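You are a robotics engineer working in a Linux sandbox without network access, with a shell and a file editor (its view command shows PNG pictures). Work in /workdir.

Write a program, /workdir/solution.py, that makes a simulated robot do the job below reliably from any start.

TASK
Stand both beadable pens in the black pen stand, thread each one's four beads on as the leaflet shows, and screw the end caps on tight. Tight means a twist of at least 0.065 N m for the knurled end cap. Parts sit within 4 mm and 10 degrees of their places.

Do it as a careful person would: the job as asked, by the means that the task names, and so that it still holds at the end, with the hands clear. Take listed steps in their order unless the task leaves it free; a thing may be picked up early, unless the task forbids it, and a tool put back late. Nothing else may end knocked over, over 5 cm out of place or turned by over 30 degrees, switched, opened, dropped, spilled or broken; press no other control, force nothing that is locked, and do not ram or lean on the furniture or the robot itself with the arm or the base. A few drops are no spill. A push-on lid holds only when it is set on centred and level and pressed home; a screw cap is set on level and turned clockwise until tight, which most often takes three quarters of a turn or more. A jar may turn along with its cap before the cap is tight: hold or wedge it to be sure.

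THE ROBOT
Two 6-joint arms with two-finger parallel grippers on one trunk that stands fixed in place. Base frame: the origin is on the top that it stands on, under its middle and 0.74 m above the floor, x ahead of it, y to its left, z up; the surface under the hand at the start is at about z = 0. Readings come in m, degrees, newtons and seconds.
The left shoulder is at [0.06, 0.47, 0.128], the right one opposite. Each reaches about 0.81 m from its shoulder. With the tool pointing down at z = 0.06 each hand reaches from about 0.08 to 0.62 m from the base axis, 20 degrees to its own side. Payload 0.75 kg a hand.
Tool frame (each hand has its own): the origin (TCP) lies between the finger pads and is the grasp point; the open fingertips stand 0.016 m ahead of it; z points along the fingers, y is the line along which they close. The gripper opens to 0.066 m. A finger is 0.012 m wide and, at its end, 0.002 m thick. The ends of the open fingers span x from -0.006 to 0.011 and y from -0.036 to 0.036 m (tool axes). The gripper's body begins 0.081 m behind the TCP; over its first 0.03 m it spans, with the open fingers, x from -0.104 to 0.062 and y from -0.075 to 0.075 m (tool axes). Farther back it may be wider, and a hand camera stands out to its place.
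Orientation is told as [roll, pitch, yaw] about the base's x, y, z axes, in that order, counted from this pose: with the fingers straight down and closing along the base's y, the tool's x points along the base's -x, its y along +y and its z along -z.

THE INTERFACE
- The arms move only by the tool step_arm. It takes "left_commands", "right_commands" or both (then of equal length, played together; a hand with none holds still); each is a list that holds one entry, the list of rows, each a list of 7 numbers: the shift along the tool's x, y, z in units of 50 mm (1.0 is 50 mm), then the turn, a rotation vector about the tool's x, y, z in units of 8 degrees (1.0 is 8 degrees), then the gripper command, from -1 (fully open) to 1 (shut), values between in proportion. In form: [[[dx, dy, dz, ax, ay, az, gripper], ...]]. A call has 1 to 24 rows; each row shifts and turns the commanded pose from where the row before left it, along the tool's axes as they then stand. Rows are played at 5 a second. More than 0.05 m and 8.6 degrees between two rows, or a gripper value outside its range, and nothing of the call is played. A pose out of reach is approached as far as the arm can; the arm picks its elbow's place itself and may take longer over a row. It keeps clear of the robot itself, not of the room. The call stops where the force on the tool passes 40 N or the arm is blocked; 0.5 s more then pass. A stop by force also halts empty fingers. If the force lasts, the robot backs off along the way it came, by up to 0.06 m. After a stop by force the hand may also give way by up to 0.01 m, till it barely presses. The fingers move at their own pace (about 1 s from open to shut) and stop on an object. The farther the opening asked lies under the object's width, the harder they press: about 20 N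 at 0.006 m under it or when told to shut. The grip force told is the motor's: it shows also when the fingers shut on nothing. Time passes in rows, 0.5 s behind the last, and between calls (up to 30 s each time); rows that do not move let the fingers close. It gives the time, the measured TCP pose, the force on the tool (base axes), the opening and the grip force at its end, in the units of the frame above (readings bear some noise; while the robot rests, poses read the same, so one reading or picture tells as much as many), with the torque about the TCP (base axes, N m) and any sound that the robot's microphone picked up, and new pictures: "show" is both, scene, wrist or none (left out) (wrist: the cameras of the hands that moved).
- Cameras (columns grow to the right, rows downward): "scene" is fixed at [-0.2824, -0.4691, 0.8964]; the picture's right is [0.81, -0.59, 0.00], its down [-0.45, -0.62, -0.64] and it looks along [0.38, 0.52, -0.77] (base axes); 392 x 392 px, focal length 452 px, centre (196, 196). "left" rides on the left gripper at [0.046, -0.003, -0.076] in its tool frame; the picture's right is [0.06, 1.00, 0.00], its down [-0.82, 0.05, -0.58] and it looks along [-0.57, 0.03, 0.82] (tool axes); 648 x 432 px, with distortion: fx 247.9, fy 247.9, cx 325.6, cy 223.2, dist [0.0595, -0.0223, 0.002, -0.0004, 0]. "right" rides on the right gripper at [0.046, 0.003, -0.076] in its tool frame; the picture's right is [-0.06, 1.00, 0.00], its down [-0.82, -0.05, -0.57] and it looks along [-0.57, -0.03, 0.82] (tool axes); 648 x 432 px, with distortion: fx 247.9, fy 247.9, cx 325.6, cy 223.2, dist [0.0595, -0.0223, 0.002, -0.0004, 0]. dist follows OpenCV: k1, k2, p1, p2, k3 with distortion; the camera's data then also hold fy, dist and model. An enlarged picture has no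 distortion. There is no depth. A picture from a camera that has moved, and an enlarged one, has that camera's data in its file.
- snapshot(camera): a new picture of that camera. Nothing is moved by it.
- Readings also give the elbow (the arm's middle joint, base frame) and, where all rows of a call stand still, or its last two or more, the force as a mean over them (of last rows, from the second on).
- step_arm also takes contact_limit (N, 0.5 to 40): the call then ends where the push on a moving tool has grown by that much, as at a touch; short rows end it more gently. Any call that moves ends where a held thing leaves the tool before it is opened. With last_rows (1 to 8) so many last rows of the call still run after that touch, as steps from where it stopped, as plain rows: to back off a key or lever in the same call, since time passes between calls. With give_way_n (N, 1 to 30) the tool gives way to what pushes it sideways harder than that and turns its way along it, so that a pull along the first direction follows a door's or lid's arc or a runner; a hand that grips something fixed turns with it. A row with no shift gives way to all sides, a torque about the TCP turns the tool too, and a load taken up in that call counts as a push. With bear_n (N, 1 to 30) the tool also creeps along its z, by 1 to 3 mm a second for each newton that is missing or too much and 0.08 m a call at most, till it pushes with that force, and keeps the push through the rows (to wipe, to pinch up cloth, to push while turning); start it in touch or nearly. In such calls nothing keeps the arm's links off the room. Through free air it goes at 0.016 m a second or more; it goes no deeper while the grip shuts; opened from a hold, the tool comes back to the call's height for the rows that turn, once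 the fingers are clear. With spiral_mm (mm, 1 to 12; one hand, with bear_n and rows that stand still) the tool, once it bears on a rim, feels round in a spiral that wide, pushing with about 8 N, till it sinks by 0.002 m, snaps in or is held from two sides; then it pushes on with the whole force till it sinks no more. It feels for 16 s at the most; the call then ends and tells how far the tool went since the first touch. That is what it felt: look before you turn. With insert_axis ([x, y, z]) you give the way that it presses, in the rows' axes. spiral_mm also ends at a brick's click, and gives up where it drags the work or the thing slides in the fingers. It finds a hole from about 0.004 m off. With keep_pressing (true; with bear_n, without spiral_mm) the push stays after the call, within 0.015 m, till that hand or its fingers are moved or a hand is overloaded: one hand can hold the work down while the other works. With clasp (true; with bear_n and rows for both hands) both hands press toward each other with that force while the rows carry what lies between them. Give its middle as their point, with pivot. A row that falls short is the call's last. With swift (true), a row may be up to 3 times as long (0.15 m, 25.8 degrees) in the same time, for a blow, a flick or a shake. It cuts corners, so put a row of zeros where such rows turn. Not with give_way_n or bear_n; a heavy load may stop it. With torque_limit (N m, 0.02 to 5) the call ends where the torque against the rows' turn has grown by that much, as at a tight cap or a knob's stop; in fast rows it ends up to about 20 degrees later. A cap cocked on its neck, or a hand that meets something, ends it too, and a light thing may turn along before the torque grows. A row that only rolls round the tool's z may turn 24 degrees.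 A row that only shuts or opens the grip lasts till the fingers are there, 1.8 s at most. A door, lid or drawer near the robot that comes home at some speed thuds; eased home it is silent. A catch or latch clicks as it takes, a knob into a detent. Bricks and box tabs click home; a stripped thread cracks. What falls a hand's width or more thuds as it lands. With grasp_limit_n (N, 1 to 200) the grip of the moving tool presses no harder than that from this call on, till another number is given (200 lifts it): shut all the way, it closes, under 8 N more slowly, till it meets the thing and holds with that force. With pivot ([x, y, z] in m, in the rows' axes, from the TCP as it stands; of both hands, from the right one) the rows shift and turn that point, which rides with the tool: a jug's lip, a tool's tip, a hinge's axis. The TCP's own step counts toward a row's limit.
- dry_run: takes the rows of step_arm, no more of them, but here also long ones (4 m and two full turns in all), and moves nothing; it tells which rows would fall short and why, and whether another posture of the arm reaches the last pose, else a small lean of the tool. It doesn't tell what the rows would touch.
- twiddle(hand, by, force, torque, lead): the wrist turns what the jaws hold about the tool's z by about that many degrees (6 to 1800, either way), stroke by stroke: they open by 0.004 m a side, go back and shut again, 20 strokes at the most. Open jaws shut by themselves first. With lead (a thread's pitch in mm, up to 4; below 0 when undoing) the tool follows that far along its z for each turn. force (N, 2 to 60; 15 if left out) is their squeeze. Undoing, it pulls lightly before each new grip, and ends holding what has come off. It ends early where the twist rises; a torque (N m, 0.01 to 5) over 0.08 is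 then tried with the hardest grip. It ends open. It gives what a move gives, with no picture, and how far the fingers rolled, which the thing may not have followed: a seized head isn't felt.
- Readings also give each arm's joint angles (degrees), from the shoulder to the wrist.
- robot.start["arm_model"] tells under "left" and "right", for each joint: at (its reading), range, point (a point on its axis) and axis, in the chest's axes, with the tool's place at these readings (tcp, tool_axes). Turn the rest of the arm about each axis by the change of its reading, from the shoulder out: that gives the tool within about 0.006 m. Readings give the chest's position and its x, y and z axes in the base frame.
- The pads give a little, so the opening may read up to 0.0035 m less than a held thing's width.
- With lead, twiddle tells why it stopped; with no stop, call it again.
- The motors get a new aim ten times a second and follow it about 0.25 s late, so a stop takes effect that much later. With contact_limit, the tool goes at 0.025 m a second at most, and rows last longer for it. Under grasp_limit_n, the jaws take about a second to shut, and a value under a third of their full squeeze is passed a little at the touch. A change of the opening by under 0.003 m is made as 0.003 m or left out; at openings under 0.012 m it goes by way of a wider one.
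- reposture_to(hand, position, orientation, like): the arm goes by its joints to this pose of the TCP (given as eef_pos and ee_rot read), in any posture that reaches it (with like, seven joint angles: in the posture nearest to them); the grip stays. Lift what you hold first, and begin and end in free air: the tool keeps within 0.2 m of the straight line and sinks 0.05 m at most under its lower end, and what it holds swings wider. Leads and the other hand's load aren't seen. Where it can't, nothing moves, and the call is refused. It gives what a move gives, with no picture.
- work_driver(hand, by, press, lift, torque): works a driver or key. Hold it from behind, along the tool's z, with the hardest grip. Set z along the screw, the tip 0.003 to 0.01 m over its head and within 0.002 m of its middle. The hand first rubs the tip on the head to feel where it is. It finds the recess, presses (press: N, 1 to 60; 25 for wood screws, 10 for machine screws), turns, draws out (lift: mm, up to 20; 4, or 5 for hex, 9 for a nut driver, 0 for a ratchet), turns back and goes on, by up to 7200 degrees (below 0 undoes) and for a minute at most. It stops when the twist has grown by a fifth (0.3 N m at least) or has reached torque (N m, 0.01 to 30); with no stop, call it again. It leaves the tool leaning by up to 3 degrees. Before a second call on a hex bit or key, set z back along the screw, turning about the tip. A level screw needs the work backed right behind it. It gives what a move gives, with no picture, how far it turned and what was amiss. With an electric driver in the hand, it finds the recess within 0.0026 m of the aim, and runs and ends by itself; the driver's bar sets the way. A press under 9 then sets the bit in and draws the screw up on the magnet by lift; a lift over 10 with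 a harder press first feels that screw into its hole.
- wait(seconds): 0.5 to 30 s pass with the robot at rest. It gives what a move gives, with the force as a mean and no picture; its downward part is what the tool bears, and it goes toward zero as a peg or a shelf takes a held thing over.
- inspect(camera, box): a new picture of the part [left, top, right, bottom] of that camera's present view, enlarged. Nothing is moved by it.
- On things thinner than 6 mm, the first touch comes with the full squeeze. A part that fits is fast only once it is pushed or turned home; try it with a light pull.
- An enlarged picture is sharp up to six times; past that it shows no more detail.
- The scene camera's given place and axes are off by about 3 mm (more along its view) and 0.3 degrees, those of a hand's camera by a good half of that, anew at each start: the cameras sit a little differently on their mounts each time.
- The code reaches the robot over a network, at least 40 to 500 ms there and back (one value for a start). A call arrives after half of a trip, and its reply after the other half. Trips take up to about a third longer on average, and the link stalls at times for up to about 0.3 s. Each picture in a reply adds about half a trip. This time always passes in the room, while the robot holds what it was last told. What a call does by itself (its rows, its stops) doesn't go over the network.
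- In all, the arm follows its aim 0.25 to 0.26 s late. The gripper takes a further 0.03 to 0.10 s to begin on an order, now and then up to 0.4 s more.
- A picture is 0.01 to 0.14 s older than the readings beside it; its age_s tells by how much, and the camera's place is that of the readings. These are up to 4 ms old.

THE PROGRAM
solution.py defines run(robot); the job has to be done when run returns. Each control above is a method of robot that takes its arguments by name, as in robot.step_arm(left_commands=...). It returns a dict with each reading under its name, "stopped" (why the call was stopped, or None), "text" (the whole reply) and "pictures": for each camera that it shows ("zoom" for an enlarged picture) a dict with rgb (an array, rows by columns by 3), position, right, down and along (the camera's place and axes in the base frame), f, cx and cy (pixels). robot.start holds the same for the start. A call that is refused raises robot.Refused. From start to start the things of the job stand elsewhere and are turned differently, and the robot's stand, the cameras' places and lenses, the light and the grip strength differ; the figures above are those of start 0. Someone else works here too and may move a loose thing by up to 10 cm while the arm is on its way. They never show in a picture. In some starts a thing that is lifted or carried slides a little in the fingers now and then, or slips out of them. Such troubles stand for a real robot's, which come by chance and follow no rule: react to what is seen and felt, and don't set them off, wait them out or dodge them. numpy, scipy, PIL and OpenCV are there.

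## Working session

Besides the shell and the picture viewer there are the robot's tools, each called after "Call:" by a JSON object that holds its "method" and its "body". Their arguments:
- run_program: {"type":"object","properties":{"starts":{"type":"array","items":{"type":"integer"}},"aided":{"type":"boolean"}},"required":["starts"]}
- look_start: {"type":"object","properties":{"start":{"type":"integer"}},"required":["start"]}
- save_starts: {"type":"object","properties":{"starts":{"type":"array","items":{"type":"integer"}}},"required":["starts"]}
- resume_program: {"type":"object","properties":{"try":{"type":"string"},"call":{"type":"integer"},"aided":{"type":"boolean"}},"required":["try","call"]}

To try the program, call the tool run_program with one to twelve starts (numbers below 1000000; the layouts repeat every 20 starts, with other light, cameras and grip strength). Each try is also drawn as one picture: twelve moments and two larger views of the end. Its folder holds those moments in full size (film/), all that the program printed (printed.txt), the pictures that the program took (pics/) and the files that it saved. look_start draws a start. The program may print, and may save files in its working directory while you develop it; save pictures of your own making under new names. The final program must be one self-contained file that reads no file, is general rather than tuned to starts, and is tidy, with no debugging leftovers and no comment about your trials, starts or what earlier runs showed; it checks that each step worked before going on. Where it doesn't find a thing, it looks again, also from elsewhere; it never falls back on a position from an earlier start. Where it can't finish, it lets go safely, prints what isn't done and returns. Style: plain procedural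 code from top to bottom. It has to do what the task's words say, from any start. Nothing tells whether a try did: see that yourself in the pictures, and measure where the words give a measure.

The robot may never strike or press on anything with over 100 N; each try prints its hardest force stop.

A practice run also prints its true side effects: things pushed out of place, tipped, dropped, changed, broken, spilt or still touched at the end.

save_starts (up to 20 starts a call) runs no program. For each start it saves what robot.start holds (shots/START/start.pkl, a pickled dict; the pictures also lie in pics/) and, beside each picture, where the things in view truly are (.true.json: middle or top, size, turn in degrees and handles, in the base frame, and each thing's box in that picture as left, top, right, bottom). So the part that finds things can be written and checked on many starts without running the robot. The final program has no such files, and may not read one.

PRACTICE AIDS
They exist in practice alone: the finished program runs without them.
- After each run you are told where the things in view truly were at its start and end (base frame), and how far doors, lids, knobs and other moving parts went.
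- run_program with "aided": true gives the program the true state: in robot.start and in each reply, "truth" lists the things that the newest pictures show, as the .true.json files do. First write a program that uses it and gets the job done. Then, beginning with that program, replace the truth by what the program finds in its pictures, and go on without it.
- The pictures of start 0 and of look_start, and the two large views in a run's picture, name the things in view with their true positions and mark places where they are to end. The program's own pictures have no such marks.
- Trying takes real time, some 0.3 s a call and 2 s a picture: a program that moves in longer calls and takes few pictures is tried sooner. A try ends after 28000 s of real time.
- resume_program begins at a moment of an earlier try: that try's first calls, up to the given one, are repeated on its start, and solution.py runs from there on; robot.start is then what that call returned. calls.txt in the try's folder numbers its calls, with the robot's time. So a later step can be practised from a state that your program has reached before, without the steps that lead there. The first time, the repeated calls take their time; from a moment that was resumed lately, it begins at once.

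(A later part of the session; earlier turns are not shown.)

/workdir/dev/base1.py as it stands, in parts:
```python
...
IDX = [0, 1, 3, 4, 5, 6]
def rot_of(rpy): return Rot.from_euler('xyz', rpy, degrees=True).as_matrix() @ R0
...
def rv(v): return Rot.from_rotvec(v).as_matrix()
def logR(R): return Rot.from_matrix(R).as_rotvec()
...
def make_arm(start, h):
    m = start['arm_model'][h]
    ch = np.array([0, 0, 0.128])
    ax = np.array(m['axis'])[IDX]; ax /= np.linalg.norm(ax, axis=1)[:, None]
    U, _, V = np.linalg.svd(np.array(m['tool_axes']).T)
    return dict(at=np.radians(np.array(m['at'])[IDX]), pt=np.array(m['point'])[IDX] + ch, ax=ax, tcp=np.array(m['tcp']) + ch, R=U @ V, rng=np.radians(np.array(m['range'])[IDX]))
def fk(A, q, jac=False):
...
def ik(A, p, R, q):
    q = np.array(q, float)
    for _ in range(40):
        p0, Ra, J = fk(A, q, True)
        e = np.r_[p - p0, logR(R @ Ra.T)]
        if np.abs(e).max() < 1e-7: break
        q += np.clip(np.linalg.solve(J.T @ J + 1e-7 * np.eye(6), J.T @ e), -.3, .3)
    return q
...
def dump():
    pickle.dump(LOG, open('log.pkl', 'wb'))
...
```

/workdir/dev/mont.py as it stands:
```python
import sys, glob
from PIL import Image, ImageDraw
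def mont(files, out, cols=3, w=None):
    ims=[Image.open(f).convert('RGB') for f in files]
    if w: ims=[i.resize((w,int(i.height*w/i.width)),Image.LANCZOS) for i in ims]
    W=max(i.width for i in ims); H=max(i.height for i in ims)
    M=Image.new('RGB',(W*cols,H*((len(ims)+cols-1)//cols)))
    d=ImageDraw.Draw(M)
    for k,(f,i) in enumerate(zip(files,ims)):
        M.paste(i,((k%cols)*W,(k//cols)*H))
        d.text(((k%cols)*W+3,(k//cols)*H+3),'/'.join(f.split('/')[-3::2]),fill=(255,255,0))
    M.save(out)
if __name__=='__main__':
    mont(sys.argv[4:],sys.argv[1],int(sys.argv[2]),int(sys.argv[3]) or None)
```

View /workdir/tmp/a.png

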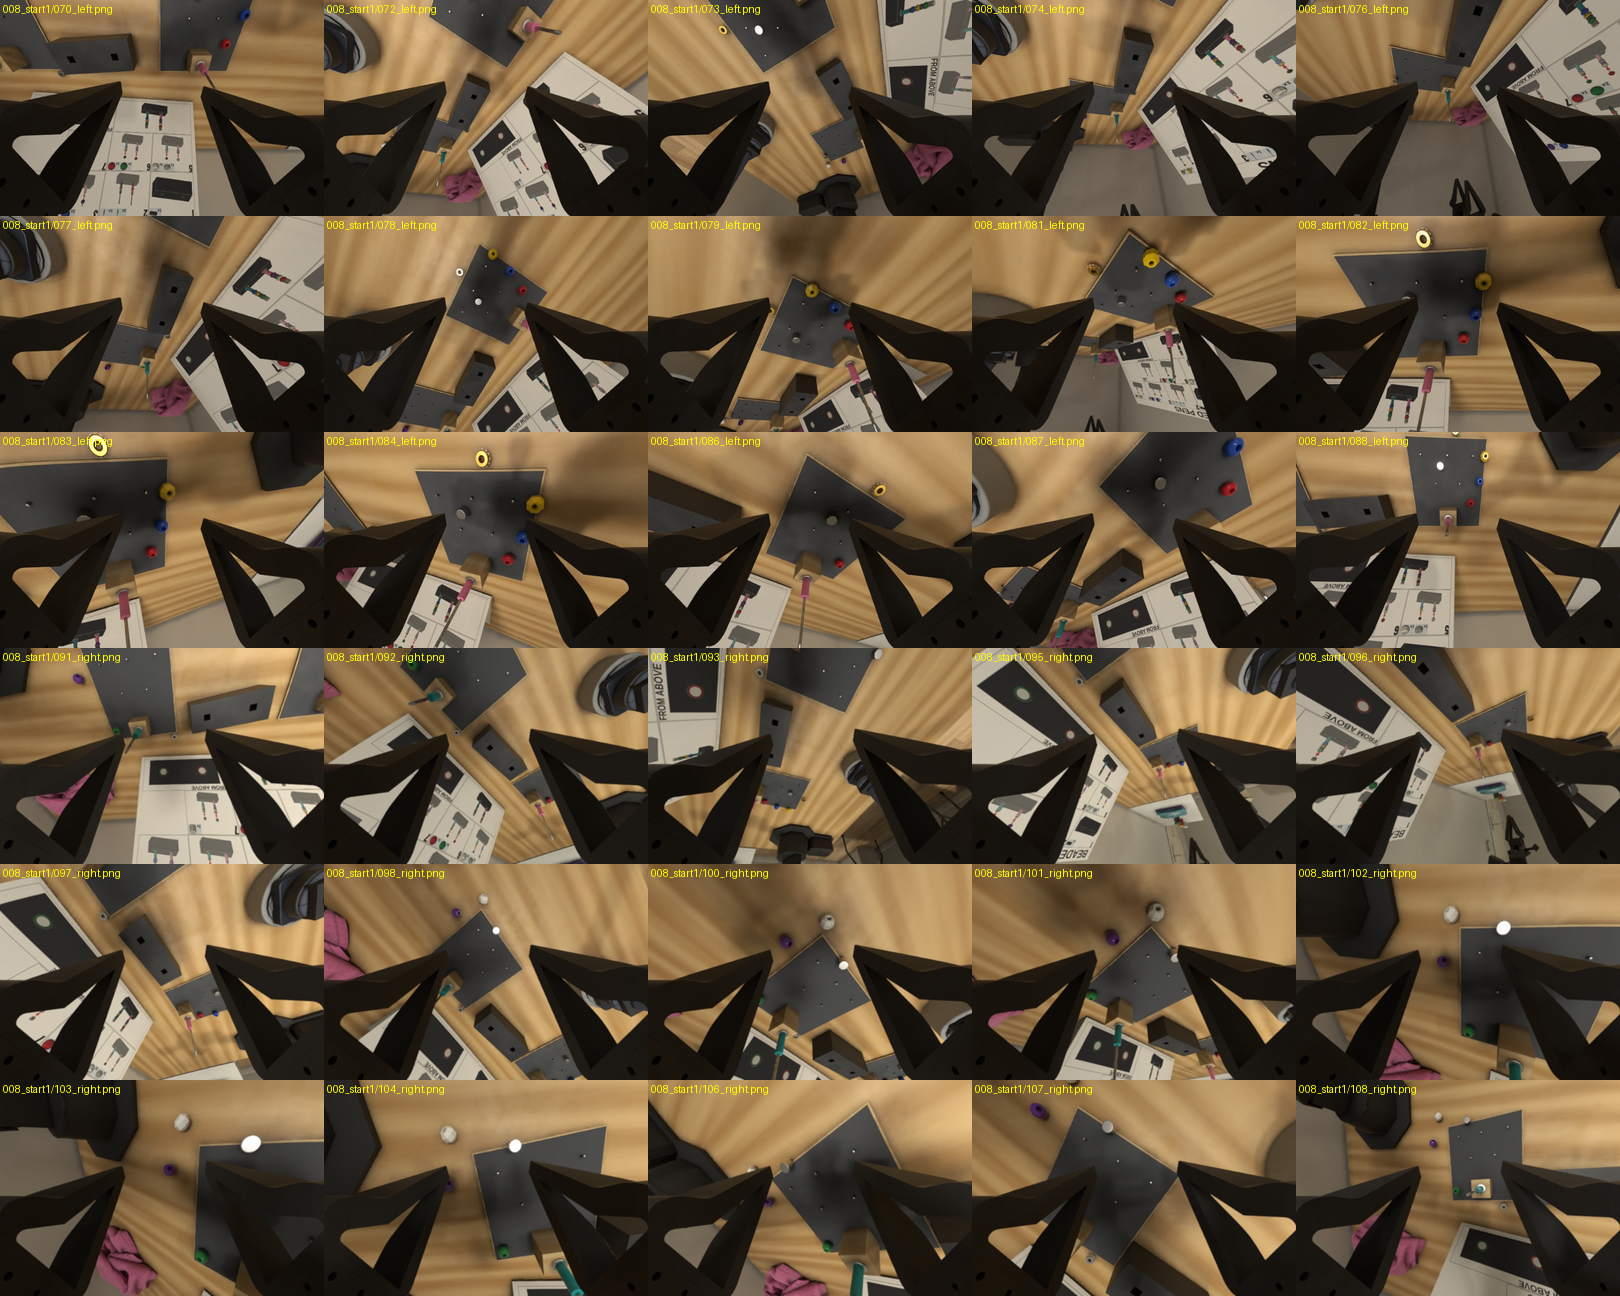

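```bash
cd /workdir && cat > dev/calib.py <<'EOF'
import sys,pickle; sys.path.insert(0,'dev')
from base1 import *
from scipy import ndimage as ndi, optimize as opt
def undist(c):
    K=np.array([[c['f'],0,c['cx']],[0,c.get('fy',c['f']),c['cy']],[0,0,1.]])
    im=c['rgb']
    if 'dist' in c: im=cv2.undistort(im,K,np.array(c['dist'],float))
    R=np.stack([c['right'],c['down'],c['along']],1); U,_,V=np.linalg.svd(R)
    return dict(im=im,K=K,R=U@V,p=np.array(c['position']))
def proj(c,P,R=None,p=None):
    X=(np.atleast_2d(P)-(c['p'] if p is None else p))@(c['R'] if R is None else R)
    return X[:,:2]/np.maximum(X[:,2:],1e-3)*[c['K'][0,0],c['K'][1,1]]+c['K'][:2,2]
def rect_edges(cx,cy,z,lx,ly,yaw,step=0.004,sides=(0,1,2,3)):
    Rz=rv([0,0,yaw]); C=np.array([[-1,-1,0],[1,-1,0],[1,1,0],[-1,1,0]])*[lx/2,ly/2,0]@Rz.T+[cx,cy,z]
    P=[];N=[]
    for i in sides:
        a,b=C[i],C[(i+1)%4]; L=np.linalg.norm(b-a); n=max(3,int(L/step))
        for t in (np.arange(n)+.5)/n: P.append(a+(b-a)*t); N.append(np.r_[(b-a)/L])
    return np.array(P),np.array(N)
def model(g):
    E=[rect_edges(0.2,0.185,0.006,g[0],g[1],0),rect_edges(0.2,-0.195,0.006,g[0],g[1],0),rect_edges(g[2],g[3],0.048,0.056,0.14,g[4],0.003)]
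    return np.vstack([e[0] for e in E]),np.vstack([e[1] for e in E])
def moved(c,x): return rv(x[3:])@c['R'], c['p']+x[:3]
def normals(c,P,T,x):
    R,p=moved(c,x); uv=proj(c,P,R,p); out=proj(c,P+np.cross(T,[0,0,1])*1e-4,R,p)-uv; t=proj(c,P+T*1e-4,R,p)-uv
    n=np.stack([t[:,1],-t[:,0]],1); n/=np.linalg.norm(n,axis=1)[:,None]+1e-12; n*=np.sign((n*out).sum(1))[:,None]
    return uv,n
def samp(im,uv): return ndi.map_coordinates(im,[uv[...,1],uv[...,0]],order=1,mode='nearest')
def fit(c,mask,g):
    P,T=model(g)
    G=np.log(c['im'][...,0].astype(float)+15)
    x=np.zeros(6)
    Gs=cv2.GaussianBlur(G,(0,0),2.5)
    def ok(uv): return (uv[:,0]>4)&(uv[:,0]<643)&(uv[:,1]>4)&(uv[:,1]<427)&(samp(mask,uv)<0.01)
    best=None
    for a in np.radians(np.arange(-8,8.1,2)):
        uv,n=normals(c,P,T,np.r_[0,0,0,c['R'][:,2]*a])
        for du in range(-36,37,3):
            for dv in range(-36,37,3):
                u=uv+[du,dv];k=ok(u)
                s=np.clip(samp(Gs,u[k]+n[k]*3)-samp(Gs,u[k]-n[k]*3),-.2,.5).sum()
                if best is None or s>best[0]: best=(s,a,du,dv)
    _,a,du,dv=best
    x[3:]=c['R']@np.array([dv/260,-du/280,a])
    for rad in (10,7,5,3,2,2):
        uv,n=normals(c,P,T,x); k=ok(uv)
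        s=np.arange(-rad,rad+.01,.25)
        G1=cv2.GaussianBlur(c['im'][...,0].astype(float),(0,0),0.6)
        pr=samp(G1,uv[:,None]+n[:,None]*(s[None,:,None]+.5))-samp(G1,uv[:,None]+n[:,None]*(s[None,:,None]-.5))
        j=pr.argmax(1); k&=(pr.max(1)>8)&(j>0)&(j<len(s)-1)
        Q=uv+n*s[j][:,None]
        f=lambda x:np.r_[((proj(c,P[k],*moved(c,x))-Q[k])*n[k]).sum(1),x[:3]*30]
        r=opt.least_squares(f,x,loss='cauchy',f_scale=max(.3,rad/6),x_scale=[.003]*3+[.01]*3);x=r.x
    inl=np.abs(r.fun[:-3])<.7
    cov=np.linalg.inv(r.jac.T@r.jac)*.3**2
    return x,inl.sum(),k.sum(),np.sqrt(np.diag(cov)),(np.where(k)[0][inl],Q[k][inl],n[k][inl])
if __name__=='__main__':
  out={}
  for run in ['008_start1','008_start21']:
    L=pickle.load(open(f'runs/{run}/log.pkl','rb'))
    for h in ('left','right'):
        C=[(r,undist(r['pictures'][h])) for t,r,_ in L if t=='cal' and h in r['pictures']]
        mx=np.max([c['im'].max(2) for r,c in C],0); mask=cv2.dilate(((np.median([c['im'].max(2) for r,c in C],0)<50)&(np.arange(432)[:,None]>150)).astype(np.uint8),np.ones((9,9))).astype(float)
        if h=='right': C=C[:11]
        for i,(r,c) in enumerate(C):
            g=[0.178,0.158,0.248,-0.017,np.radians(4)]
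            x,a,b,sd,obs=fit(c,mask,g)
            print(run,h,i,r[h+'_joint angles'],'d',x[:3]*1000,np.degrees(x[3:]),a,b,'sd',(sd[:3]*1000).max().round(1))
            out[run,h,i]=(r,c,x,obs,a,b,sd,L[0][1])
            im=c['im'].copy()
            for u in proj(c,model(g)[0],*moved(c,x)): 
                if np.abs(u).max()<1000: cv2.circle(im,tuple(np.round(u).astype(int)),1,(0,255,0),-1)
            cv2.imwrite(f'tmp/cal_{run}_{h}_{i:02d}.png',im[...,::-1])
  pickle.dump(out,open('tmp/cal.pkl','wb'))
EOF
time python3 dev/calib.py | cut -c1-170
```

```text
008_start1 left 0 [66.0, 5.1, 0.0, 85.5, -0.4, 89.5, 65.5] d [ -7.08 -14.39  -2.15] [ 1.95 -6.47 -2.  ] 172 181 sd 0.6
008_start1 left 1 [68.3, 3.5, 0.0, 87.6, -0.4, 89.1, 9.0] d [  6.16   3.76 -34.31] [-3.3  -7.49 -3.7 ] 140 174 sd 1.0
008_start1 left 2 [69.6, 6.1, 0.0, 83.8, -0.6, 90.0, -49.9] d [  1.12 -14.18   8.34] [ 0.84 -5.6  -2.5 ] 208 229 sd 0.5
008_start1 left 3 [69.3, -5.9, 0.0, 100.8, -0.2, 65.2, -0.9] d [ 16.88  -0.58 -19.56] [-2.35 -3.83 -2.82] 108 139 sd 0.7
008_start1 left 4 [72.4, -3.4, 0.0, 103.5, -2.2, 49.0, 3.1] d [ 40.11  -5.21 -10.38] [-1.88  3.23 -3.73] 100 131 sd 0.7
008_start1 left 5 [72.3, 15.6, 0.0, 74.5, -0.4, 89.9, 2.1] d [18.05 -5.63 -4.37] [-0.65 -2.59 -2.47] 127 159 sd 0.7
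008_start1 left 6 [72.1, -4.9, 0.0, 102.5, 2.4, 96.8, 11.9] d [-3.45 -9.24  2.05] [ 0.52 -6.18 -2.81] 231 275 sd 0.6
008_start1 left 7 [73.4, -25.8, 0.0, 139.8, -0.6, 65.3, 13.6] d [ 1.87 -5.07  3.7 ] [ 0.06 -5.54 -4.57] 237 286 sd 0.3
008_start1 left 8 [92.7, -41.4, 0.0, 158.9, -30.8, 43.3, 61.4] d [-3.83 -7.89  5.07] [-1.59 -4.76 -5.59] 162 169 sd 0.3
008_start1 left 9 [71.7, -14.8, 0.0, 135.6, -0.8, 58.9, 71.1] d [-1.39 -9.33  3.73] [ 1.59 -4.16 -4.97] 102 117 sd 0.4
008_start1 left 10 [75.0, -1.8, 0.0, 124.1, -5.6, 76.5, 77.4] d [-3.39 -5.51 -0.68] [-0.32 -4.92 -5.36] 88 90 sd 0.6
008_start1 left 11 [64.3, -25.8, 0.0, 147.0, 12.8, 40.8, 55.4] d [-5.42 -2.22  0.22] [ 0.89 -5.43 -4.87] 143 156 sd 0.2
008_start1 left 12 [76.5, 0.6, 0.0, 114.5, -0.7, 64.7, 106.5] d [-8.85 -8.34 -0.19] [-0.2  -5.47 -4.65] 133 133 sd 0.2
008_start1 left 13 [76.6, 0.0, 0.0, 112.5, -0.7, 68.1, 37.2] d [-3.59 -7.48  0.07] [-0.17 -5.67 -4.39] 173 214 sd 0.2
008_start1 left 14 [52.2, -3.4, 0.0, 93.5, 11.6, 99.4, 52.3] d [  1.9  -10.46  -0.75] [ 2.97 -4.77 -1.76] 162 212 sd 0.7
008_start1 right 0 [65.5, 4.5, 0.0, 86.2, -0.4, 89.8, 65.3] d [4.02 2.51 6.36] [-2.05  2.44 -5.19] 165 214 sd 0.6
008_start1 right 1 [68.1, 4.1, 0.0, 87.2, -0.6, 89.1, 8.6] d [-4.36 -1.98  7.51] [-1.45  1.53 -5.08] 168 209 sd 0.9
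008_start1 right 2 [69.2, 7.1, 0.0, 83.0, -0.7, 90.5, -50.1] d [ 9.99 -6.72  1.98] [-1.21  4.41 -4.67] 199 239 sd 0.5
008_start1 right 3 [69.0, -5.3, 0.0, 100.7, -0.1, 65.1, -1.1] d [-3.18 -3.72  2.18] [-0.8   2.92 -4.99] 163 191 sd 0.7
008_start1 right 4 [71.9, -2.3, 0.0, 102.9, -2.0, 49.4, 2.6] d [12.32 -6.82  4.76] [-0.39  7.3  -5.08] 128 193 sd 0.8
008_start1 right 5 [71.6, 16.4, 0.0, 73.8, -0.7, 90.1, 1.8] d [-0.24 -7.31  1.1 ] [-0.73  1.56 -4.71] 173 207 sd 0.6
008_start1 right 6 [72.0, -4.2, 0.0, 102.0, 2.2, 97.1, 11.5] d [ 1.69  1.48 11.57] [-2.87  1.83 -5.13] 208 244 sd 0.7
008_start1 right 7 [72.8, -24.4, 0.0, 139.3, -0.6, 65.3, 12.7] d [ 0.07 -4.86  8.72] [-1.69  2.82 -5.72] 185 191 sd 0.3
008_start1 right 8 [75.7, -30.7, 0.0, 146.2, -4.9, 56.3, 23.0] d [-0.1  -6.05  6.94] [-1.21  3.22 -5.81] 165 175 sd 0.4
008_start1 right 9 [68.6, -0.4, 0.0, 123.5, 3.6, 77.1, 60.9] d [ 3.78 -2.1   8.02] [-2.07  1.55 -5.51] 104 104 sd 0.5
008_start1 right 10 [72.9, 11.7, 0.0, 113.3, -2.8, 92.9, 67.1] d [-2.89  0.04  1.93] [ -2.29  -1.56 -10.71] 33 34 sd 10.0
008_start21 left 0 [66.1, 5.1, 0.0, 85.7, -0.2, 89.2, 65.3] d [ -9.3  -11.59  -5.58] [ 1.34 -7.21 -2.22] 165 197 sd 0.5
008_start21 left 1 [68.4, 3.4, 0.0, 87.5, -0.3, 89.0, 9.0] d [  7.66   3.73 -36.79] [-3.44 -7.31 -3.87] 143 173 sd 0.9
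008_start21 left 2 [69.5, 6.0, 0.0, 83.8, -0.5, 90.0, -49.9] d [  2.5  -15.07   5.11] [ 0.95 -5.37 -2.64] 217 242 sd 0.5
008_start21 left 3 [69.3, -5.7, 0.0, 100.6, 0.1, 65.4, -1.0] d [ 10.53 -18.27 -27.82] [-1.76 -6.88 -3.85] 132 164 sd 0.6
008_start21 left 4 [72.3, -3.1, 0.0, 103.3, -2.2, 49.1, 3.2] d [-0.74 -7.   -0.08] [-0.21 -5.95 -3.7 ] 156 186 sd 0.5
008_start21 left 5 [72.2, 15.8, 0.0, 74.2, -0.3, 90.1, 1.9] d [18.96 -7.06 -5.72] [-0.49 -2.4  -2.46] 122 159 sd 0.8
008_start21 left 6 [71.8, -5.0, 0.0, 102.7, 2.6, 96.7, 11.4] d [-1.81 -8.56 -0.77] [ 0.4  -5.95 -2.94] 235 286 sd 0.6
008_start21 left 7 [72.6, -25.6, 0.0, 140.0, -0.3, 65.1, 12.7] d [ 3.18 -5.11 -0.01] [-0.05 -5.54 -4.77] 243 284 sd 0.4
008_start21 left 8 [92.9, -41.1, 0.0, 159.0, -31.3, 43.0, 62.5] d [ 2.1   3.5  12.86] [-1.21 -3.58 -7.82] 114 143 sd 0.4
008_start21 left 9 [71.7, -14.6, 0.0, 135.5, -0.6, 59.0, 71.1] d [-2.32 -4.08 -2.42] [-0.11 -5.13 -5.3 ] 117 124 sd 0.3
008_start21 left 10 [75.0, -1.6, 0.0, 124.0, -5.4, 76.7, 77.1] d [-2.33 -3.35 -2.94] [-0.72 -4.93 -5.49] 90 92 sd 0.7
008_start21 left 11 [64.0, -25.8, 0.0, 146.9, 13.4, 41.0, 54.7] d [-4.51 -3.02 -2.86] [ 0.65 -5.5  -4.89] 155 159 sd 0.2
008_start21 left 12 [76.6, 0.7, 0.0, 114.2, -0.6, 65.0, 106.5] d [-8.07 -8.22 -3.21] [-0.3  -5.58 -4.79] 136 137 sd 0.2
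008_start21 left 13 [76.6, 0.3, 0.0, 112.0, -0.3, 68.6, 36.7] d [-2.42 -7.59 -3.13] [-0.24 -5.65 -4.52] 180 222 sd 0.2
008_start21 left 14 [52.0, -3.4, 0.0, 93.3, 11.9, 99.6, 52.4] d [ -2.26 -11.02  -2.99] [ 2.93 -5.54 -1.91] 187 230 sd 0.8
008_start21 right 0 [65.6, 5.1, 0.0, 84.5, -0.2, 90.2, 65.4] d [4.94 2.56 4.21] [-2.08  2.43 -5.13] 180 218 sd 0.6
008_start21 right 1 [68.0, 4.0, 0.0, 87.4, -0.4, 89.0, 8.9] d [-3.01 -0.57  5.56] [-1.53  1.69 -5.08] 169 212 sd 0.9
008_start21 right 2 [69.2, 6.9, 0.0, 83.3, -0.5, 90.2, -50.5] d [ 8.73 -5.65  0.5 ] [-1.23  4.4  -4.64] 204 236 sd 0.5
008_start21 right 3 [69.1, -5.3, 0.0, 100.6, -0.1, 65.3, -1.4] d [-1.26 -2.58 -0.64] [-0.63  3.12 -4.9 ] 159 190 sd 0.6
008_start21 right 4 [71.9, -2.5, 0.0, 103.1, -1.9, 49.1, 2.3] d [11.49 -4.04  3.83] [-0.53  7.02 -5.1 ] 142 194 sd 0.8
008_start21 right 5 [71.6, 16.4, 0.0, 73.8, -0.6, 90.2, 1.6] d [ 0.06 -6.34 -0.4 ] [-0.73  1.62 -4.65] 169 208 sd 0.6
008_start21 right 6 [71.8, -4.1, 0.0, 102.0, 2.4, 96.8, 11.1] d [1.37 2.02 9.07] [-2.83  1.73 -5.05] 212 248 sd 0.6
008_start21 right 7 [72.7, -24.7, 0.0, 139.5, -0.6, 65.1, 12.7] d [ 2.29 -7.62  0.2 ] [-0.15  3.14 -5.15] 154 182 sd 0.4
008_start21 right 8 [75.8, -30.7, 0.0, 146.5, -5.3, 55.9, 23.1] d [-0.12 -4.67  4.84] [-1.26  3.17 -6.05] 165 176 sd 0.4
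008_start21 right 9 [68.9, -0.2, 0.0, 123.4, 3.4, 76.8, 60.9] d [ 4.25 -2.26  5.62] [-2.06  1.48 -5.66] 104 105 sd 0.5
008_start21 right 10 [72.9, 11.6, 0.0, 113.5, -2.7, 92.5, 67.1] d [-1.81  0.    1.23] [ -2.27  -1.13 -10.4 ] 34 34 sd 10.0
real	0m51.677s
user	0m42.611s
sys	0m0.949s
```

```bash
cd /workdir && python3 dev/mont.py tmp/a.png 2 0 tmp/cal_008_start1_left_{00,06,09,11}.png
```

```text
(no output)
```

View /workdir/tmp/a.png

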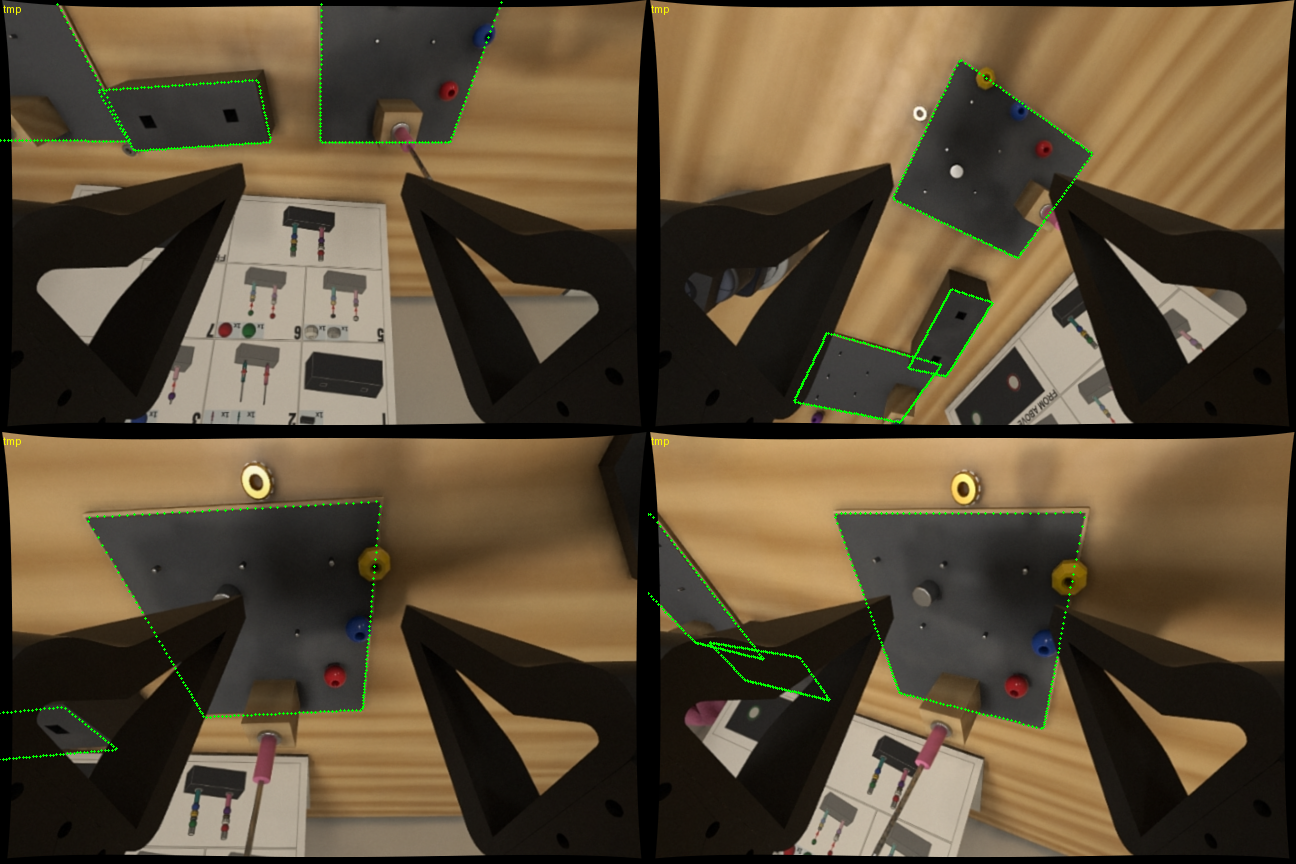

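```bash
cd /workdir && cat > dev/calib2.py <<'EOF'
import sys,pickle; sys.path.insert(0,'dev')
from calib import *
D=pickle.load(open('tmp/cal.pkl','rb'))
def box_sil(c,R,p,cx,cy,yaw,lx,ly,lz):
    Rz=rv([0,0,yaw]); C=np.array([[-1,-1,0],[1,-1,0],[1,1,0],[-1,1,0]])*[lx/2,ly/2,0]@Rz.T+[cx,cy,0]
    vis=[np.dot(np.cross(C[(i+1)%4]-C[i],[0,0,1]),p-C[i])>0 for i in range(4)]
    out=[]
    for i in range(4): out.append((i,0 if vis[i] else 1))
    return out
def geom(g,which):
    E=[rect_edges(0.2,0.185,0.006,0.178+g[0],0.158+g[1],0,sides=range(4)),rect_edges(0.2,-0.195,0.006,0.178+g[0],0.158+g[1],0)]
    E=[(np.array(e[0]),np.array(e[1])) for e in E]
    return np.vstack([e[0] for e in E]),np.vstack([e[1] for e in E])
def model2(g):
    P0,T0=rect_edges(0,0,0,0.178,0.158,0,0.003)
    P0=P0*[1+g[0]/0.178,1+g[1]/0.158,1]
    Ps=[P0+[0.2,0.185,0.006],P0+[0.2,-0.195,0.006]];Ts=[T0,T0]
    Rz=rv([0,0,np.radians(4)+g[4]])
    for s in (-1,1):
        P1,T1=rect_edges(0,0,0,0.012,0.012,0,0.002)
        Ps.append((P1*(1+g[5]/0.012)+[0,s*(0.035+g[6]),0])@Rz.T+[0.248+g[2],-0.017+g[3],0.048]);Ts.append(T1@Rz.T)
    return np.vstack(Ps),np.vstack(Ts)
def grav(A,q):
    p,R,J=fk(A,q,True)
    pm=p-R[:,2]*0.12
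    t=(J[:3]+np.cross(J[3:].T,pm-p).T)[2]*-1
    return t
def campose(A,r,c,h,x):
    q=ik(A,np.array(r[h+'_eef_pos']),rot_of(r[h+'_ee_rot']),np.radians(np.array(r[h+'_joint angles'])[IDX]))
    p,R=fk(A,q); return q,R.T@c['R'],R.T@(c['p']-p),grav(A,q)
def truecam(A,k,x):
    q,Rc,pc,t=k
    p,R=fk(A,q+x[:6]+np.r_[0,x[12:16],0]*t)
    return R@rv(x[9:12])@Rc,p+R@(pc+x[6:9])
def assoc(c,mask,R,p,g,rad):
    P,T=model2(g); cc=dict(c,R=R,p=p)
    uv,n=normals(cc,P,T,np.zeros(6))
    k=(uv[:,0]>12)&(uv[:,0]<635)&(uv[:,1]>12)&(uv[:,1]<420)&(samp(mask,uv)<0.01)
    s=np.arange(-rad,rad+.01,.1)
    G1=cv2.GaussianBlur(c['im'][...,0].astype(float),(0,0),0.6)
    pr=samp(G1,uv[:,None]+n[:,None]*(s[None,:,None]+.7))-samp(G1,uv[:,None]+n[:,None]*(s[None,:,None]-.7))
    j=pr.argmax(1); k&=(pr.max(1)>8)&(j>0)&(j<len(s)-1)
    return k,(uv+n*s[j][:,None])[k],n[k]
for run in ['008_start1','008_start21']:
  for h in ('left','right'):
    K=[k for k in D if k[:2]==(run,h) and not (h=='right' and k[2]>9)]
    A=make_arm(D[K[0]][7],h)
    C=[D[k][1] for k in K]
    mask=cv2.dilate(((np.median([c['im'].max(2) for c in C],0)<50)&(np.arange(432)[:,None]>150)).astype(np.uint8),np.ones((9,9))).astype(float)
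    kin=[campose(A,D[k][0],D[k][1],h,None) for k in K]
    def f0(x):
        o=[]
        for k,ki in zip(K,kin):
            R,p=truecam(A,ki,x); Rt,pt=moved(D[k][1],D[k][2]); o+=list((p-pt)/0.002)+list(logR(R@Rt.T)/0.008)
        return np.r_[o,x[:6]/0.1,x[6:9]/0.002,x[9:12]/0.004,x[12:16]/0.1]
    x=opt.least_squares(f0,np.zeros(16),loss='cauchy',x_scale=0.01).x
    z=np.r_[x,np.zeros(7)]
    for rad in (6,4,3,2,2):
        O=[assoc(c,mask,*truecam(A,ki,z),z[16:],rad) for c,ki in zip(C,kin)]
        def f(z):
            P,T=model2(z[16:]);o=[]
            for c,ki,(k,Q,n) in zip(C,kin,O): o.append(((proj(c,P[k],*truecam(A,ki,z))-Q)*n).sum(1))
            return np.r_[np.concatenate(o),z[6:9]/0.002,z[9:12]/0.004,z[12:16]/0.1]
        r=opt.least_squares(f,z,loss='cauchy',f_scale=.5,x_scale=0.01,max_nfev=15);z=r.x
    print(run,h,'off',np.degrees(z[:6]),'cam',z[6:9]*1000,np.degrees(z[9:12]),'comp',np.degrees(z[12:16]),'geom',z[16:]*1000,'med',np.median(np.abs(r.fun)).round(2))
    P,T=model2(z[16:])
    for kk,c,ki in zip(K,C,kin):
        R,p=truecam(A,ki,z); cc=dict(c,R=R,p=p); y=np.zeros(6)
        for rad in (4,2,1.5):
            k,Q,n=assoc(c,mask,*moved(cc,y),z[16:],rad)
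            r=opt.least_squares(lambda y:np.r_[((proj(c,P[k],*moved(cc,y))-Q)*n).sum(1),y[:3]*100],y,loss='cauchy',f_scale=.3,x_scale=.01);y=r.x
        if run=='008_start1':print('   ',kk[2],y[:3]*1000,np.degrees(y[3:]),k.sum(),np.median(np.abs(r.fun)).round(2))
EOF
time python3 dev/calib2.py
```

```text
008_start1 left off [ 2.38 -0.07 -0.7  -5.24 -1.58  0.01] cam [-0.65 -1.81  0.62] [-0.63  0.32  0.  ] comp [ 0.81 -0.01 -1.37  5.65] geom [-3.23 -2.56 -0.3   0.    4.38 -0.53  5.01] med 0.35
    0 [-2.22  0.43 -0.01] [-0.06 -0.35  0.06] 218 0.1
    1 [-0.76  0.23 -0.77] [-0.12 -0.15  0.14] 210 0.11
    2 [ 0.69 -2.25 -0.  ] [0.43 0.13 0.22] 280 0.1
    3 [-0.62 -0.15 -0.7 ] [-0.01 -0.17  0.05] 161 0.18
    4 [ 0.12  0.13 -1.89] [-0.18 -0.22 -0.1 ] 179 0.11
    5 [ 0.4  -0.82  1.08] [0.13 0.04 0.18] 189 0.11
    6 [-0.51 -1.29  0.37] [0.08 0.11 0.22] 343 0.11
    7 [-1.71 -0.58 -0.74] [-0.05 -0.01 -0.1 ] 331 0.11
    8 [ 2.4  -0.36 -3.01] [-0.33  0.11 -0.66] 219 0.21
    9 [ 1.52 -0.71  0.39] [0.27 0.47 0.07] 152 0.19
    10 [1.11 0.23 1.21] [ 0.09  0.52 -0.07] 107 0.18
    11 [-0.02  1.28 -2.22] [-0.49 -0.06  0.1 ] 206 0.22
    12 [-3.75 -1.38 -1.7 ] [ 0.41 -0.84  0.02] 177 0.1
    13 [-0.7   0.5  -0.28] [-0.13 -0.13 -0.02] 243 0.18
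    14 [-2.91  1.57 -0.74] [-0.2  -0.44  0.18] 262 0.12
008_start1 right off [-1.17  0.08  0.59  1.71  2.07  3.74] cam [ 0.71 -1.97 -2.73] [-0.2  -0.18 -0.01] comp [-0.27 -1.79 45.95 -1.54] geom [-3.   -2.35 -0.7   0.19  7.42 -0.69  5.07] med 0.3
    0 [2.82 0.2  0.62] [-0.02  0.47  0.08] 251 0.18
    1 [ 0.07  0.51 -0.28] [-0.07 -0.09  0.  ] 249 0.11
    2 [ 1.49 -1.05 -0.71] [0.25 0.28 0.16] 277 0.18
    3 [0.86 0.41 0.41] [-0.05  0.3  -0.07] 219 0.19
    4 [ 2.06  0.29 -0.24] [ 0.06  0.57 -0.09] 224 0.2
    5 [ 0.71 -0.41 -0.2 ] [0.01 0.12 0.1 ] 232 0.12
    6 [ 2.41 -0.41  0.67] [0.01 0.43 0.11] 296 0.11
    7 [ 5.09 -0.48 -0.38] [0.23 0.53 0.05] 241 0.14
    8 [ 5.63 -0.49 -0.07] [0.15 0.49 0.1 ] 192 0.14
    9 [0.75 4.83 1.38] [-1.33  0.47 -0.17] 112 0.1
008_start21 left off [ 2.51  0.16 -0.19 -5.42 -1.85 -0.04] cam [ 0.02 -1.07  1.61] [-0.34  0.29  0.03] comp [ 0.73 -1.5   3.84  4.43] geom [-4.98 -2.19 -0.98 -0.11  2.38 -0.41  5.06] med 0.34
008_start21 right off [-1.34  0.1   0.45  1.9   2.01 63.73] cam [-22.44 -41.42  -0.33] [ -0.18  -0.09 -60.25] comp [-0.41 -1.38 70.66 -0.41] geom [-2.91 -2.42 -0.77  0.15  7.12 -0.62  5.03] med 0.29
real	0m46.806s
user	0m54.202s
sys	0m0.332s
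```

```bash
cd /workdir && R=runs/008_start1/pics; python3 dev/mont.py tmp/a.png 3 540 $R/112_right.png $R/121_right.png $R/127_right.png $R/113_zoom.png $R/122_zoom.png $R/128_zoom.png
```

```text
(no output)
```

View /workdir/tmp/a.png

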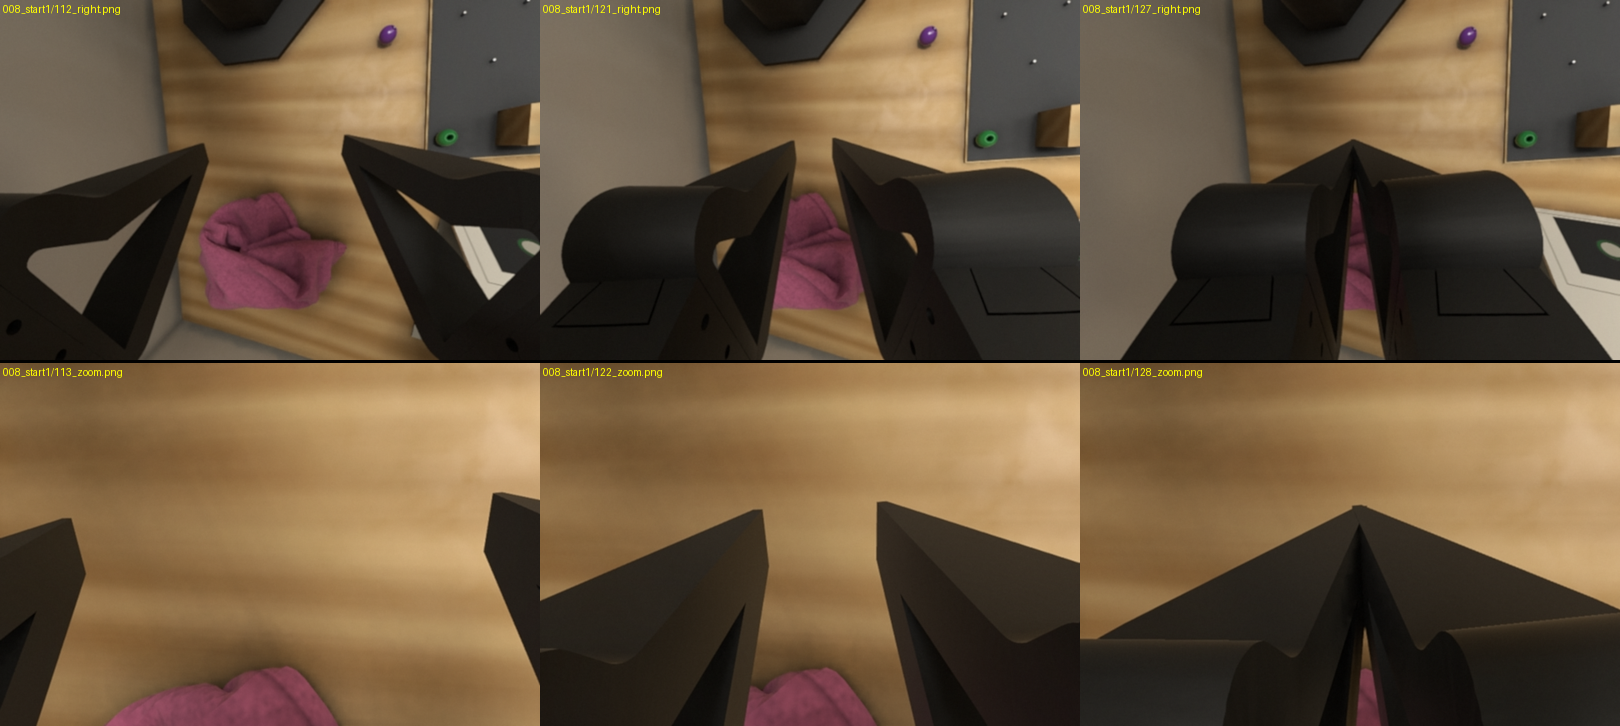

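```bash
cd /workdir && cat > dev/fing.py <<'EOF'
import sys,pickle; sys.path.insert(0,'dev')
from calib import *
for run in ['008_start1','008_start21']:
    L=pickle.load(open(f'runs/{run}/log.pkl','rb'))
    rays=[]
    for t,r,_ in L:
        if 'right_eef_pos' in r: last=r
        if t=='fz':
            c=undist(r['pictures']['zoom']); w=last['right_grip_width']
            p,R=np.array(last['right_eef_pos']),rot_of(last['right_ee_rot'])
            pc=R.T@(c['p']-p); Rc=R.T@c['R']
            if w<0.004: continue
            m=cv2.resize(c['im'][...,0],None,fx=4,fy=4,interpolation=cv2.INTER_CUBIC)<105
            n,lab,st,_=cv2.connectedComponentsWithStats(m.astype(np.uint8))
            res=[]
            for side,pt in ((-1,(300*4,3)),(1,(300*4,645*4))):
                cs,_=cv2.findContours((lab==lab[pt]).astype(np.uint8),cv2.RETR_EXTERNAL,cv2.CHAIN_APPROX_NONE)
                ap=(cv2.approxPolyDP(max(cs,key=len),4,True)[:,0]+.5)/4-.5
                ap=ap[(ap[:,1]<270)&(ap[:,0]>3)&(ap[:,0]<644)]
                d=np.c_[(ap-c['K'][:2,2])/c['K'][0,0],np.ones(len(ap))]@Rc.T
                X=pc+d*((side*w/2-pc[1])/d[:,1])[:,None]
                Z=pc+d*((0.016-pc[2])/d[:,2])[:,None]
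                print(run,w,side,'z=16:',(Z*1000).round(1).tolist())
    print(pc,Rc)
EOF
python3 dev/fing.py
```

```text
008_start1 0.0659 -1 z=16: [[8.0, -30.9, 16.0], [8.0, -32.4, 16.0], [-2.0, -30.8, 16.0]]
008_start1 0.0659 1 z=16: [[8.2, 34.4, 16.0], [7.6, 34.3, 16.0], [-1.7, 34.3, 16.0], [8.2, 35.8, 16.0]]
008_start1 0.0451 -1 z=16: [[8.0, -20.7, 16.0], [8.1, -22.1, 16.0], [-2.0, -20.7, 16.0]]
008_start1 0.0451 1 z=16: [[8.2, 23.9, 16.0], [-1.8, 23.8, 16.0], [8.1, 25.5, 16.0]]
008_start1 0.0301 -1 z=16: [[8.0, -13.3, 16.0], [8.0, -14.8, 16.0], [-1.9, -13.2, 16.0]]
008_start1 0.0301 1 z=16: [[8.1, 16.5, 16.0], [-1.8, 16.4, 16.0], [8.0, 18.2, 16.0]]
008_start1 0.0179 -1 z=16: [[-1.9, -7.3, 16.0], [8.1, -7.4, 16.0], [8.1, -8.9, 16.0]]
008_start1 0.0179 1 z=16: [[8.2, 10.5, 16.0], [-1.4, 10.4, 16.0], [8.2, 12.1, 16.0]]
008_start1 0.008 -1 z=16: [[8.0, -3.9, 16.0], [8.0, -2.4, 16.0], [-2.1, -2.3, 16.0], [-1.8, 5.4, 16.0], [8.0, 5.5, 16.0], [8.2, 6.6, 16.0], [8.2, 7.2, 16.0], [30.1, -23.1, 16.0], [29.9, -23.3, 16.0], [30.0, -23.9, 16.0], [29.6, -24.3, 16.0], [29.8, -24.6, 16.0], [29.6, -24.9, 16.0], [29.8, -25.1, 16.0], [29.6, -25.1, 16.0], [29.6, -25.7, 16.0], [29.2, -25.8, 16.0], [29.6, -25.9, 16.0], [29.5, -26.2, 16.0], [29.9, -26.5, 16.0], [29.8, -26.7, 16.0], [30.0, -26.7, 16.0], [30.0, -27.7, 16.0], [29.9, -27.9, 16.0], [30.0, -28.0, 16.0], [30.2, -27.7, 16.0], [30.2, -27.9, 16.0], [30.4, -27.9, 16.0], [30.4, -28.4, 16.0], [30.1, -28.3, 16.0], [30.0, -28.5, 16.0], [30.1, -29.0, 16.0], [29.8, -29.3, 16.0], [30.5, -29.5, 16.0], [30.0, -29.6, 16.0], [29.8, -29.9, 16.0], [30.0, -30.2, 16.0], [30.3, -30.0, 16.0], [30.1, -30.3, 16.0], [30.3, -30.4, 16.0], [30.3, -30.7, 16.0], [30.1, -31.0, 16.0], [30.6, -31.5, 16.0], [30.4, -31.9, 16.0], [30.4, -32.1, 16.0], [30.6, -31.9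, 16.0]]
008_start1 0.008 1 z=16: [[8.1, 7.2, 16.0], [8.1, 5.7, 16.0], [-1.8, 5.5, 16.0], [-1.5, -2.3, 16.0], [7.9, -2.3, 16.0], [8.0, -3.8, 16.0]]
[ 0.05  0.   -0.08] [[-0.06 -0.82 -0.57]
 [ 1.   -0.05 -0.04]
 [ 0.   -0.58  0.82]]
008_start21 0.0659 -1 z=16: [[7.8, -32.1, 16.0], [7.9, -33.7, 16.0], [-2.6, -32.2, 16.0], [-0.7, -32.0, 16.0]]
008_start21 0.0659 1 z=16: [[7.9, 34.9, 16.0], [-2.2, 34.8, 16.0], [7.9, 36.3, 16.0]]
008_start21 0.045 -1 z=16: [[7.8, -21.4, 16.0], [7.9, -22.9, 16.0], [-2.3, -21.4, 16.0]]
008_start21 0.045 1 z=16: [[7.9, 24.3, 16.0], [-2.2, 24.1, 16.0], [7.9, 26.0, 16.0]]
008_start21 0.0301 -1 z=16: [[-2.0, -13.7, 16.0], [7.8, -13.7, 16.0], [8.1, -13.8, 16.0], [8.2, -15.2, 16.0]]
008_start21 0.0301 1 z=16: [[8.2, 16.6, 16.0], [-2.0, 16.4, 16.0], [8.2, 18.2, 16.0]]
008_start21 0.0179 -1 z=16: [[-2.1, -7.6, 16.0], [8.1, -7.7, 16.0], [8.0, -9.4, 16.0]]
008_start21 0.0179 1 z=16: [[8.2, 10.6, 16.0], [-2.1, 10.4, 16.0], [8.1, 12.2, 16.0]]
008_start21 0.008 -1 z=16: [[30.2, -34.2, 16.0], [8.1, -4.3, 16.0], [8.1, -2.7, 16.0], [7.9, -2.6, 16.0], [-2.1, -2.6, 16.0], [-2.0, 5.2, 16.0], [8.1, 5.3, 16.0], [8.3, 6.9, 16.0], [29.8, -24.0, 16.0], [29.6, -24.0, 16.0], [29.7, -24.2, 16.0], [29.5, -24.8, 16.0], [29.4, -24.7, 16.0], [29.5, -24.2, 16.0], [29.3, -24.2, 16.0], [29.1, -24.8, 16.0], [29.3, -25.0, 16.0], [29.0, -25.3, 16.0], [28.5, -24.9, 16.0], [28.4, -25.0, 16.0], [28.4, -25.3, 16.0], [28.6, -25.2, 16.0], [28.7, -25.5, 16.0], [28.5, -25.8, 16.0], [28.4, -25.6, 16.0], [28.3, -25.9, 16.0], [28.6, -26.0, 16.0], [28.8, -25.9, 16.0], [28.8, -26.4, 16.0], [28.6, -26.3, 16.0], [28.4, -26.6, 16.0], [27.9, -26.5, 16.0], [28.2, -27.0, 16.0], [28.4, -26.8, 16.0], [28.7, -26.8, 16.0], [28.8, -26.7, 16.0], [28.7, -27.0, 16.0], [29.1, -26.9, 16.0], [29.4, -27.1, 16.0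], [29.0, -27.2, 16.0], [28.6, -27.0, 16.0], [28.3, -27.4, 16.0], [28.8, -27.3, 16.0], [28.4, -27.8, 16.0], [28.7, -28.2, 16.0], [28.8, -27.6, 16.0], [29.0, -27.3, 16.0], [29.2, -27.4, 16.0], [29.0, -27.7, 16.0], [29.0, -28.5, 16.0], [29.2, -28.7, 16.0], [29.3, -28.5, 16.0], [29.2, -28.2, 16.0], [29.3, -27.7, 16.0], [29.5, -28.4, 16.0], [29.4, -28.8, 16.0], [28.9, -29.0, 16.0], [29.3, -29.2, 16.0], [29.4, -29.8, 16.0], [29.6, -29.8, 16.0], [29.8, -29.4, 16.0], [29.8, -29.6, 16.0], [30.1, -29.9, 16.0], [29.9, -30.0, 16.0], [29.8, -29.9, 16.0], [29.4, -30.3, 16.0], [29.5, -30.5, 16.0], [29.7, -30.5, 16.0], [29.6, -30.7, 16.0], [29.8, -30.9, 16.0], [29.5, -31.0, 16.0], [29.4, -31.2, 16.0], [29.5, -31.4, 16.0], [29.6, -31.2, 16.0], [29.9, -31.3, 16.0], [29.6, -32.2, 16.0], [29.8, -32.3, 16.0], [29.6, -32.5, 16.0], [29.5, -32.2, 16.0], [29.4, -32.5, 16.0], [29.5, -32.9, 16.0], [29.9, -32.5, 16.0], [30.0, -32.6, 16.0], [30.1, -33.1, 16.0], [29.8, -33.1, 16.0], [29.9, -33.4, 16.0], [30.2, -33.3, 16.0], [30.3, -32.9, 16.0]]
008_start21 0.008 1 z=16: [[8.2, 6.9, 16.0], [8.2, 5.5, 16.0], [-2.0, 5.3, 16.0], [-1.5, -2.6, 16.0], [7.9, -2.6, 16.0], [8.1, -2.7, 16.0], [8.1, -4.1, 16.0]]
[ 0.05  0.   -0.08] [[-0.06 -0.82 -0.57]
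 [ 1.   -0.05 -0.03]
 [ 0.   -0.58  0.82]]
```

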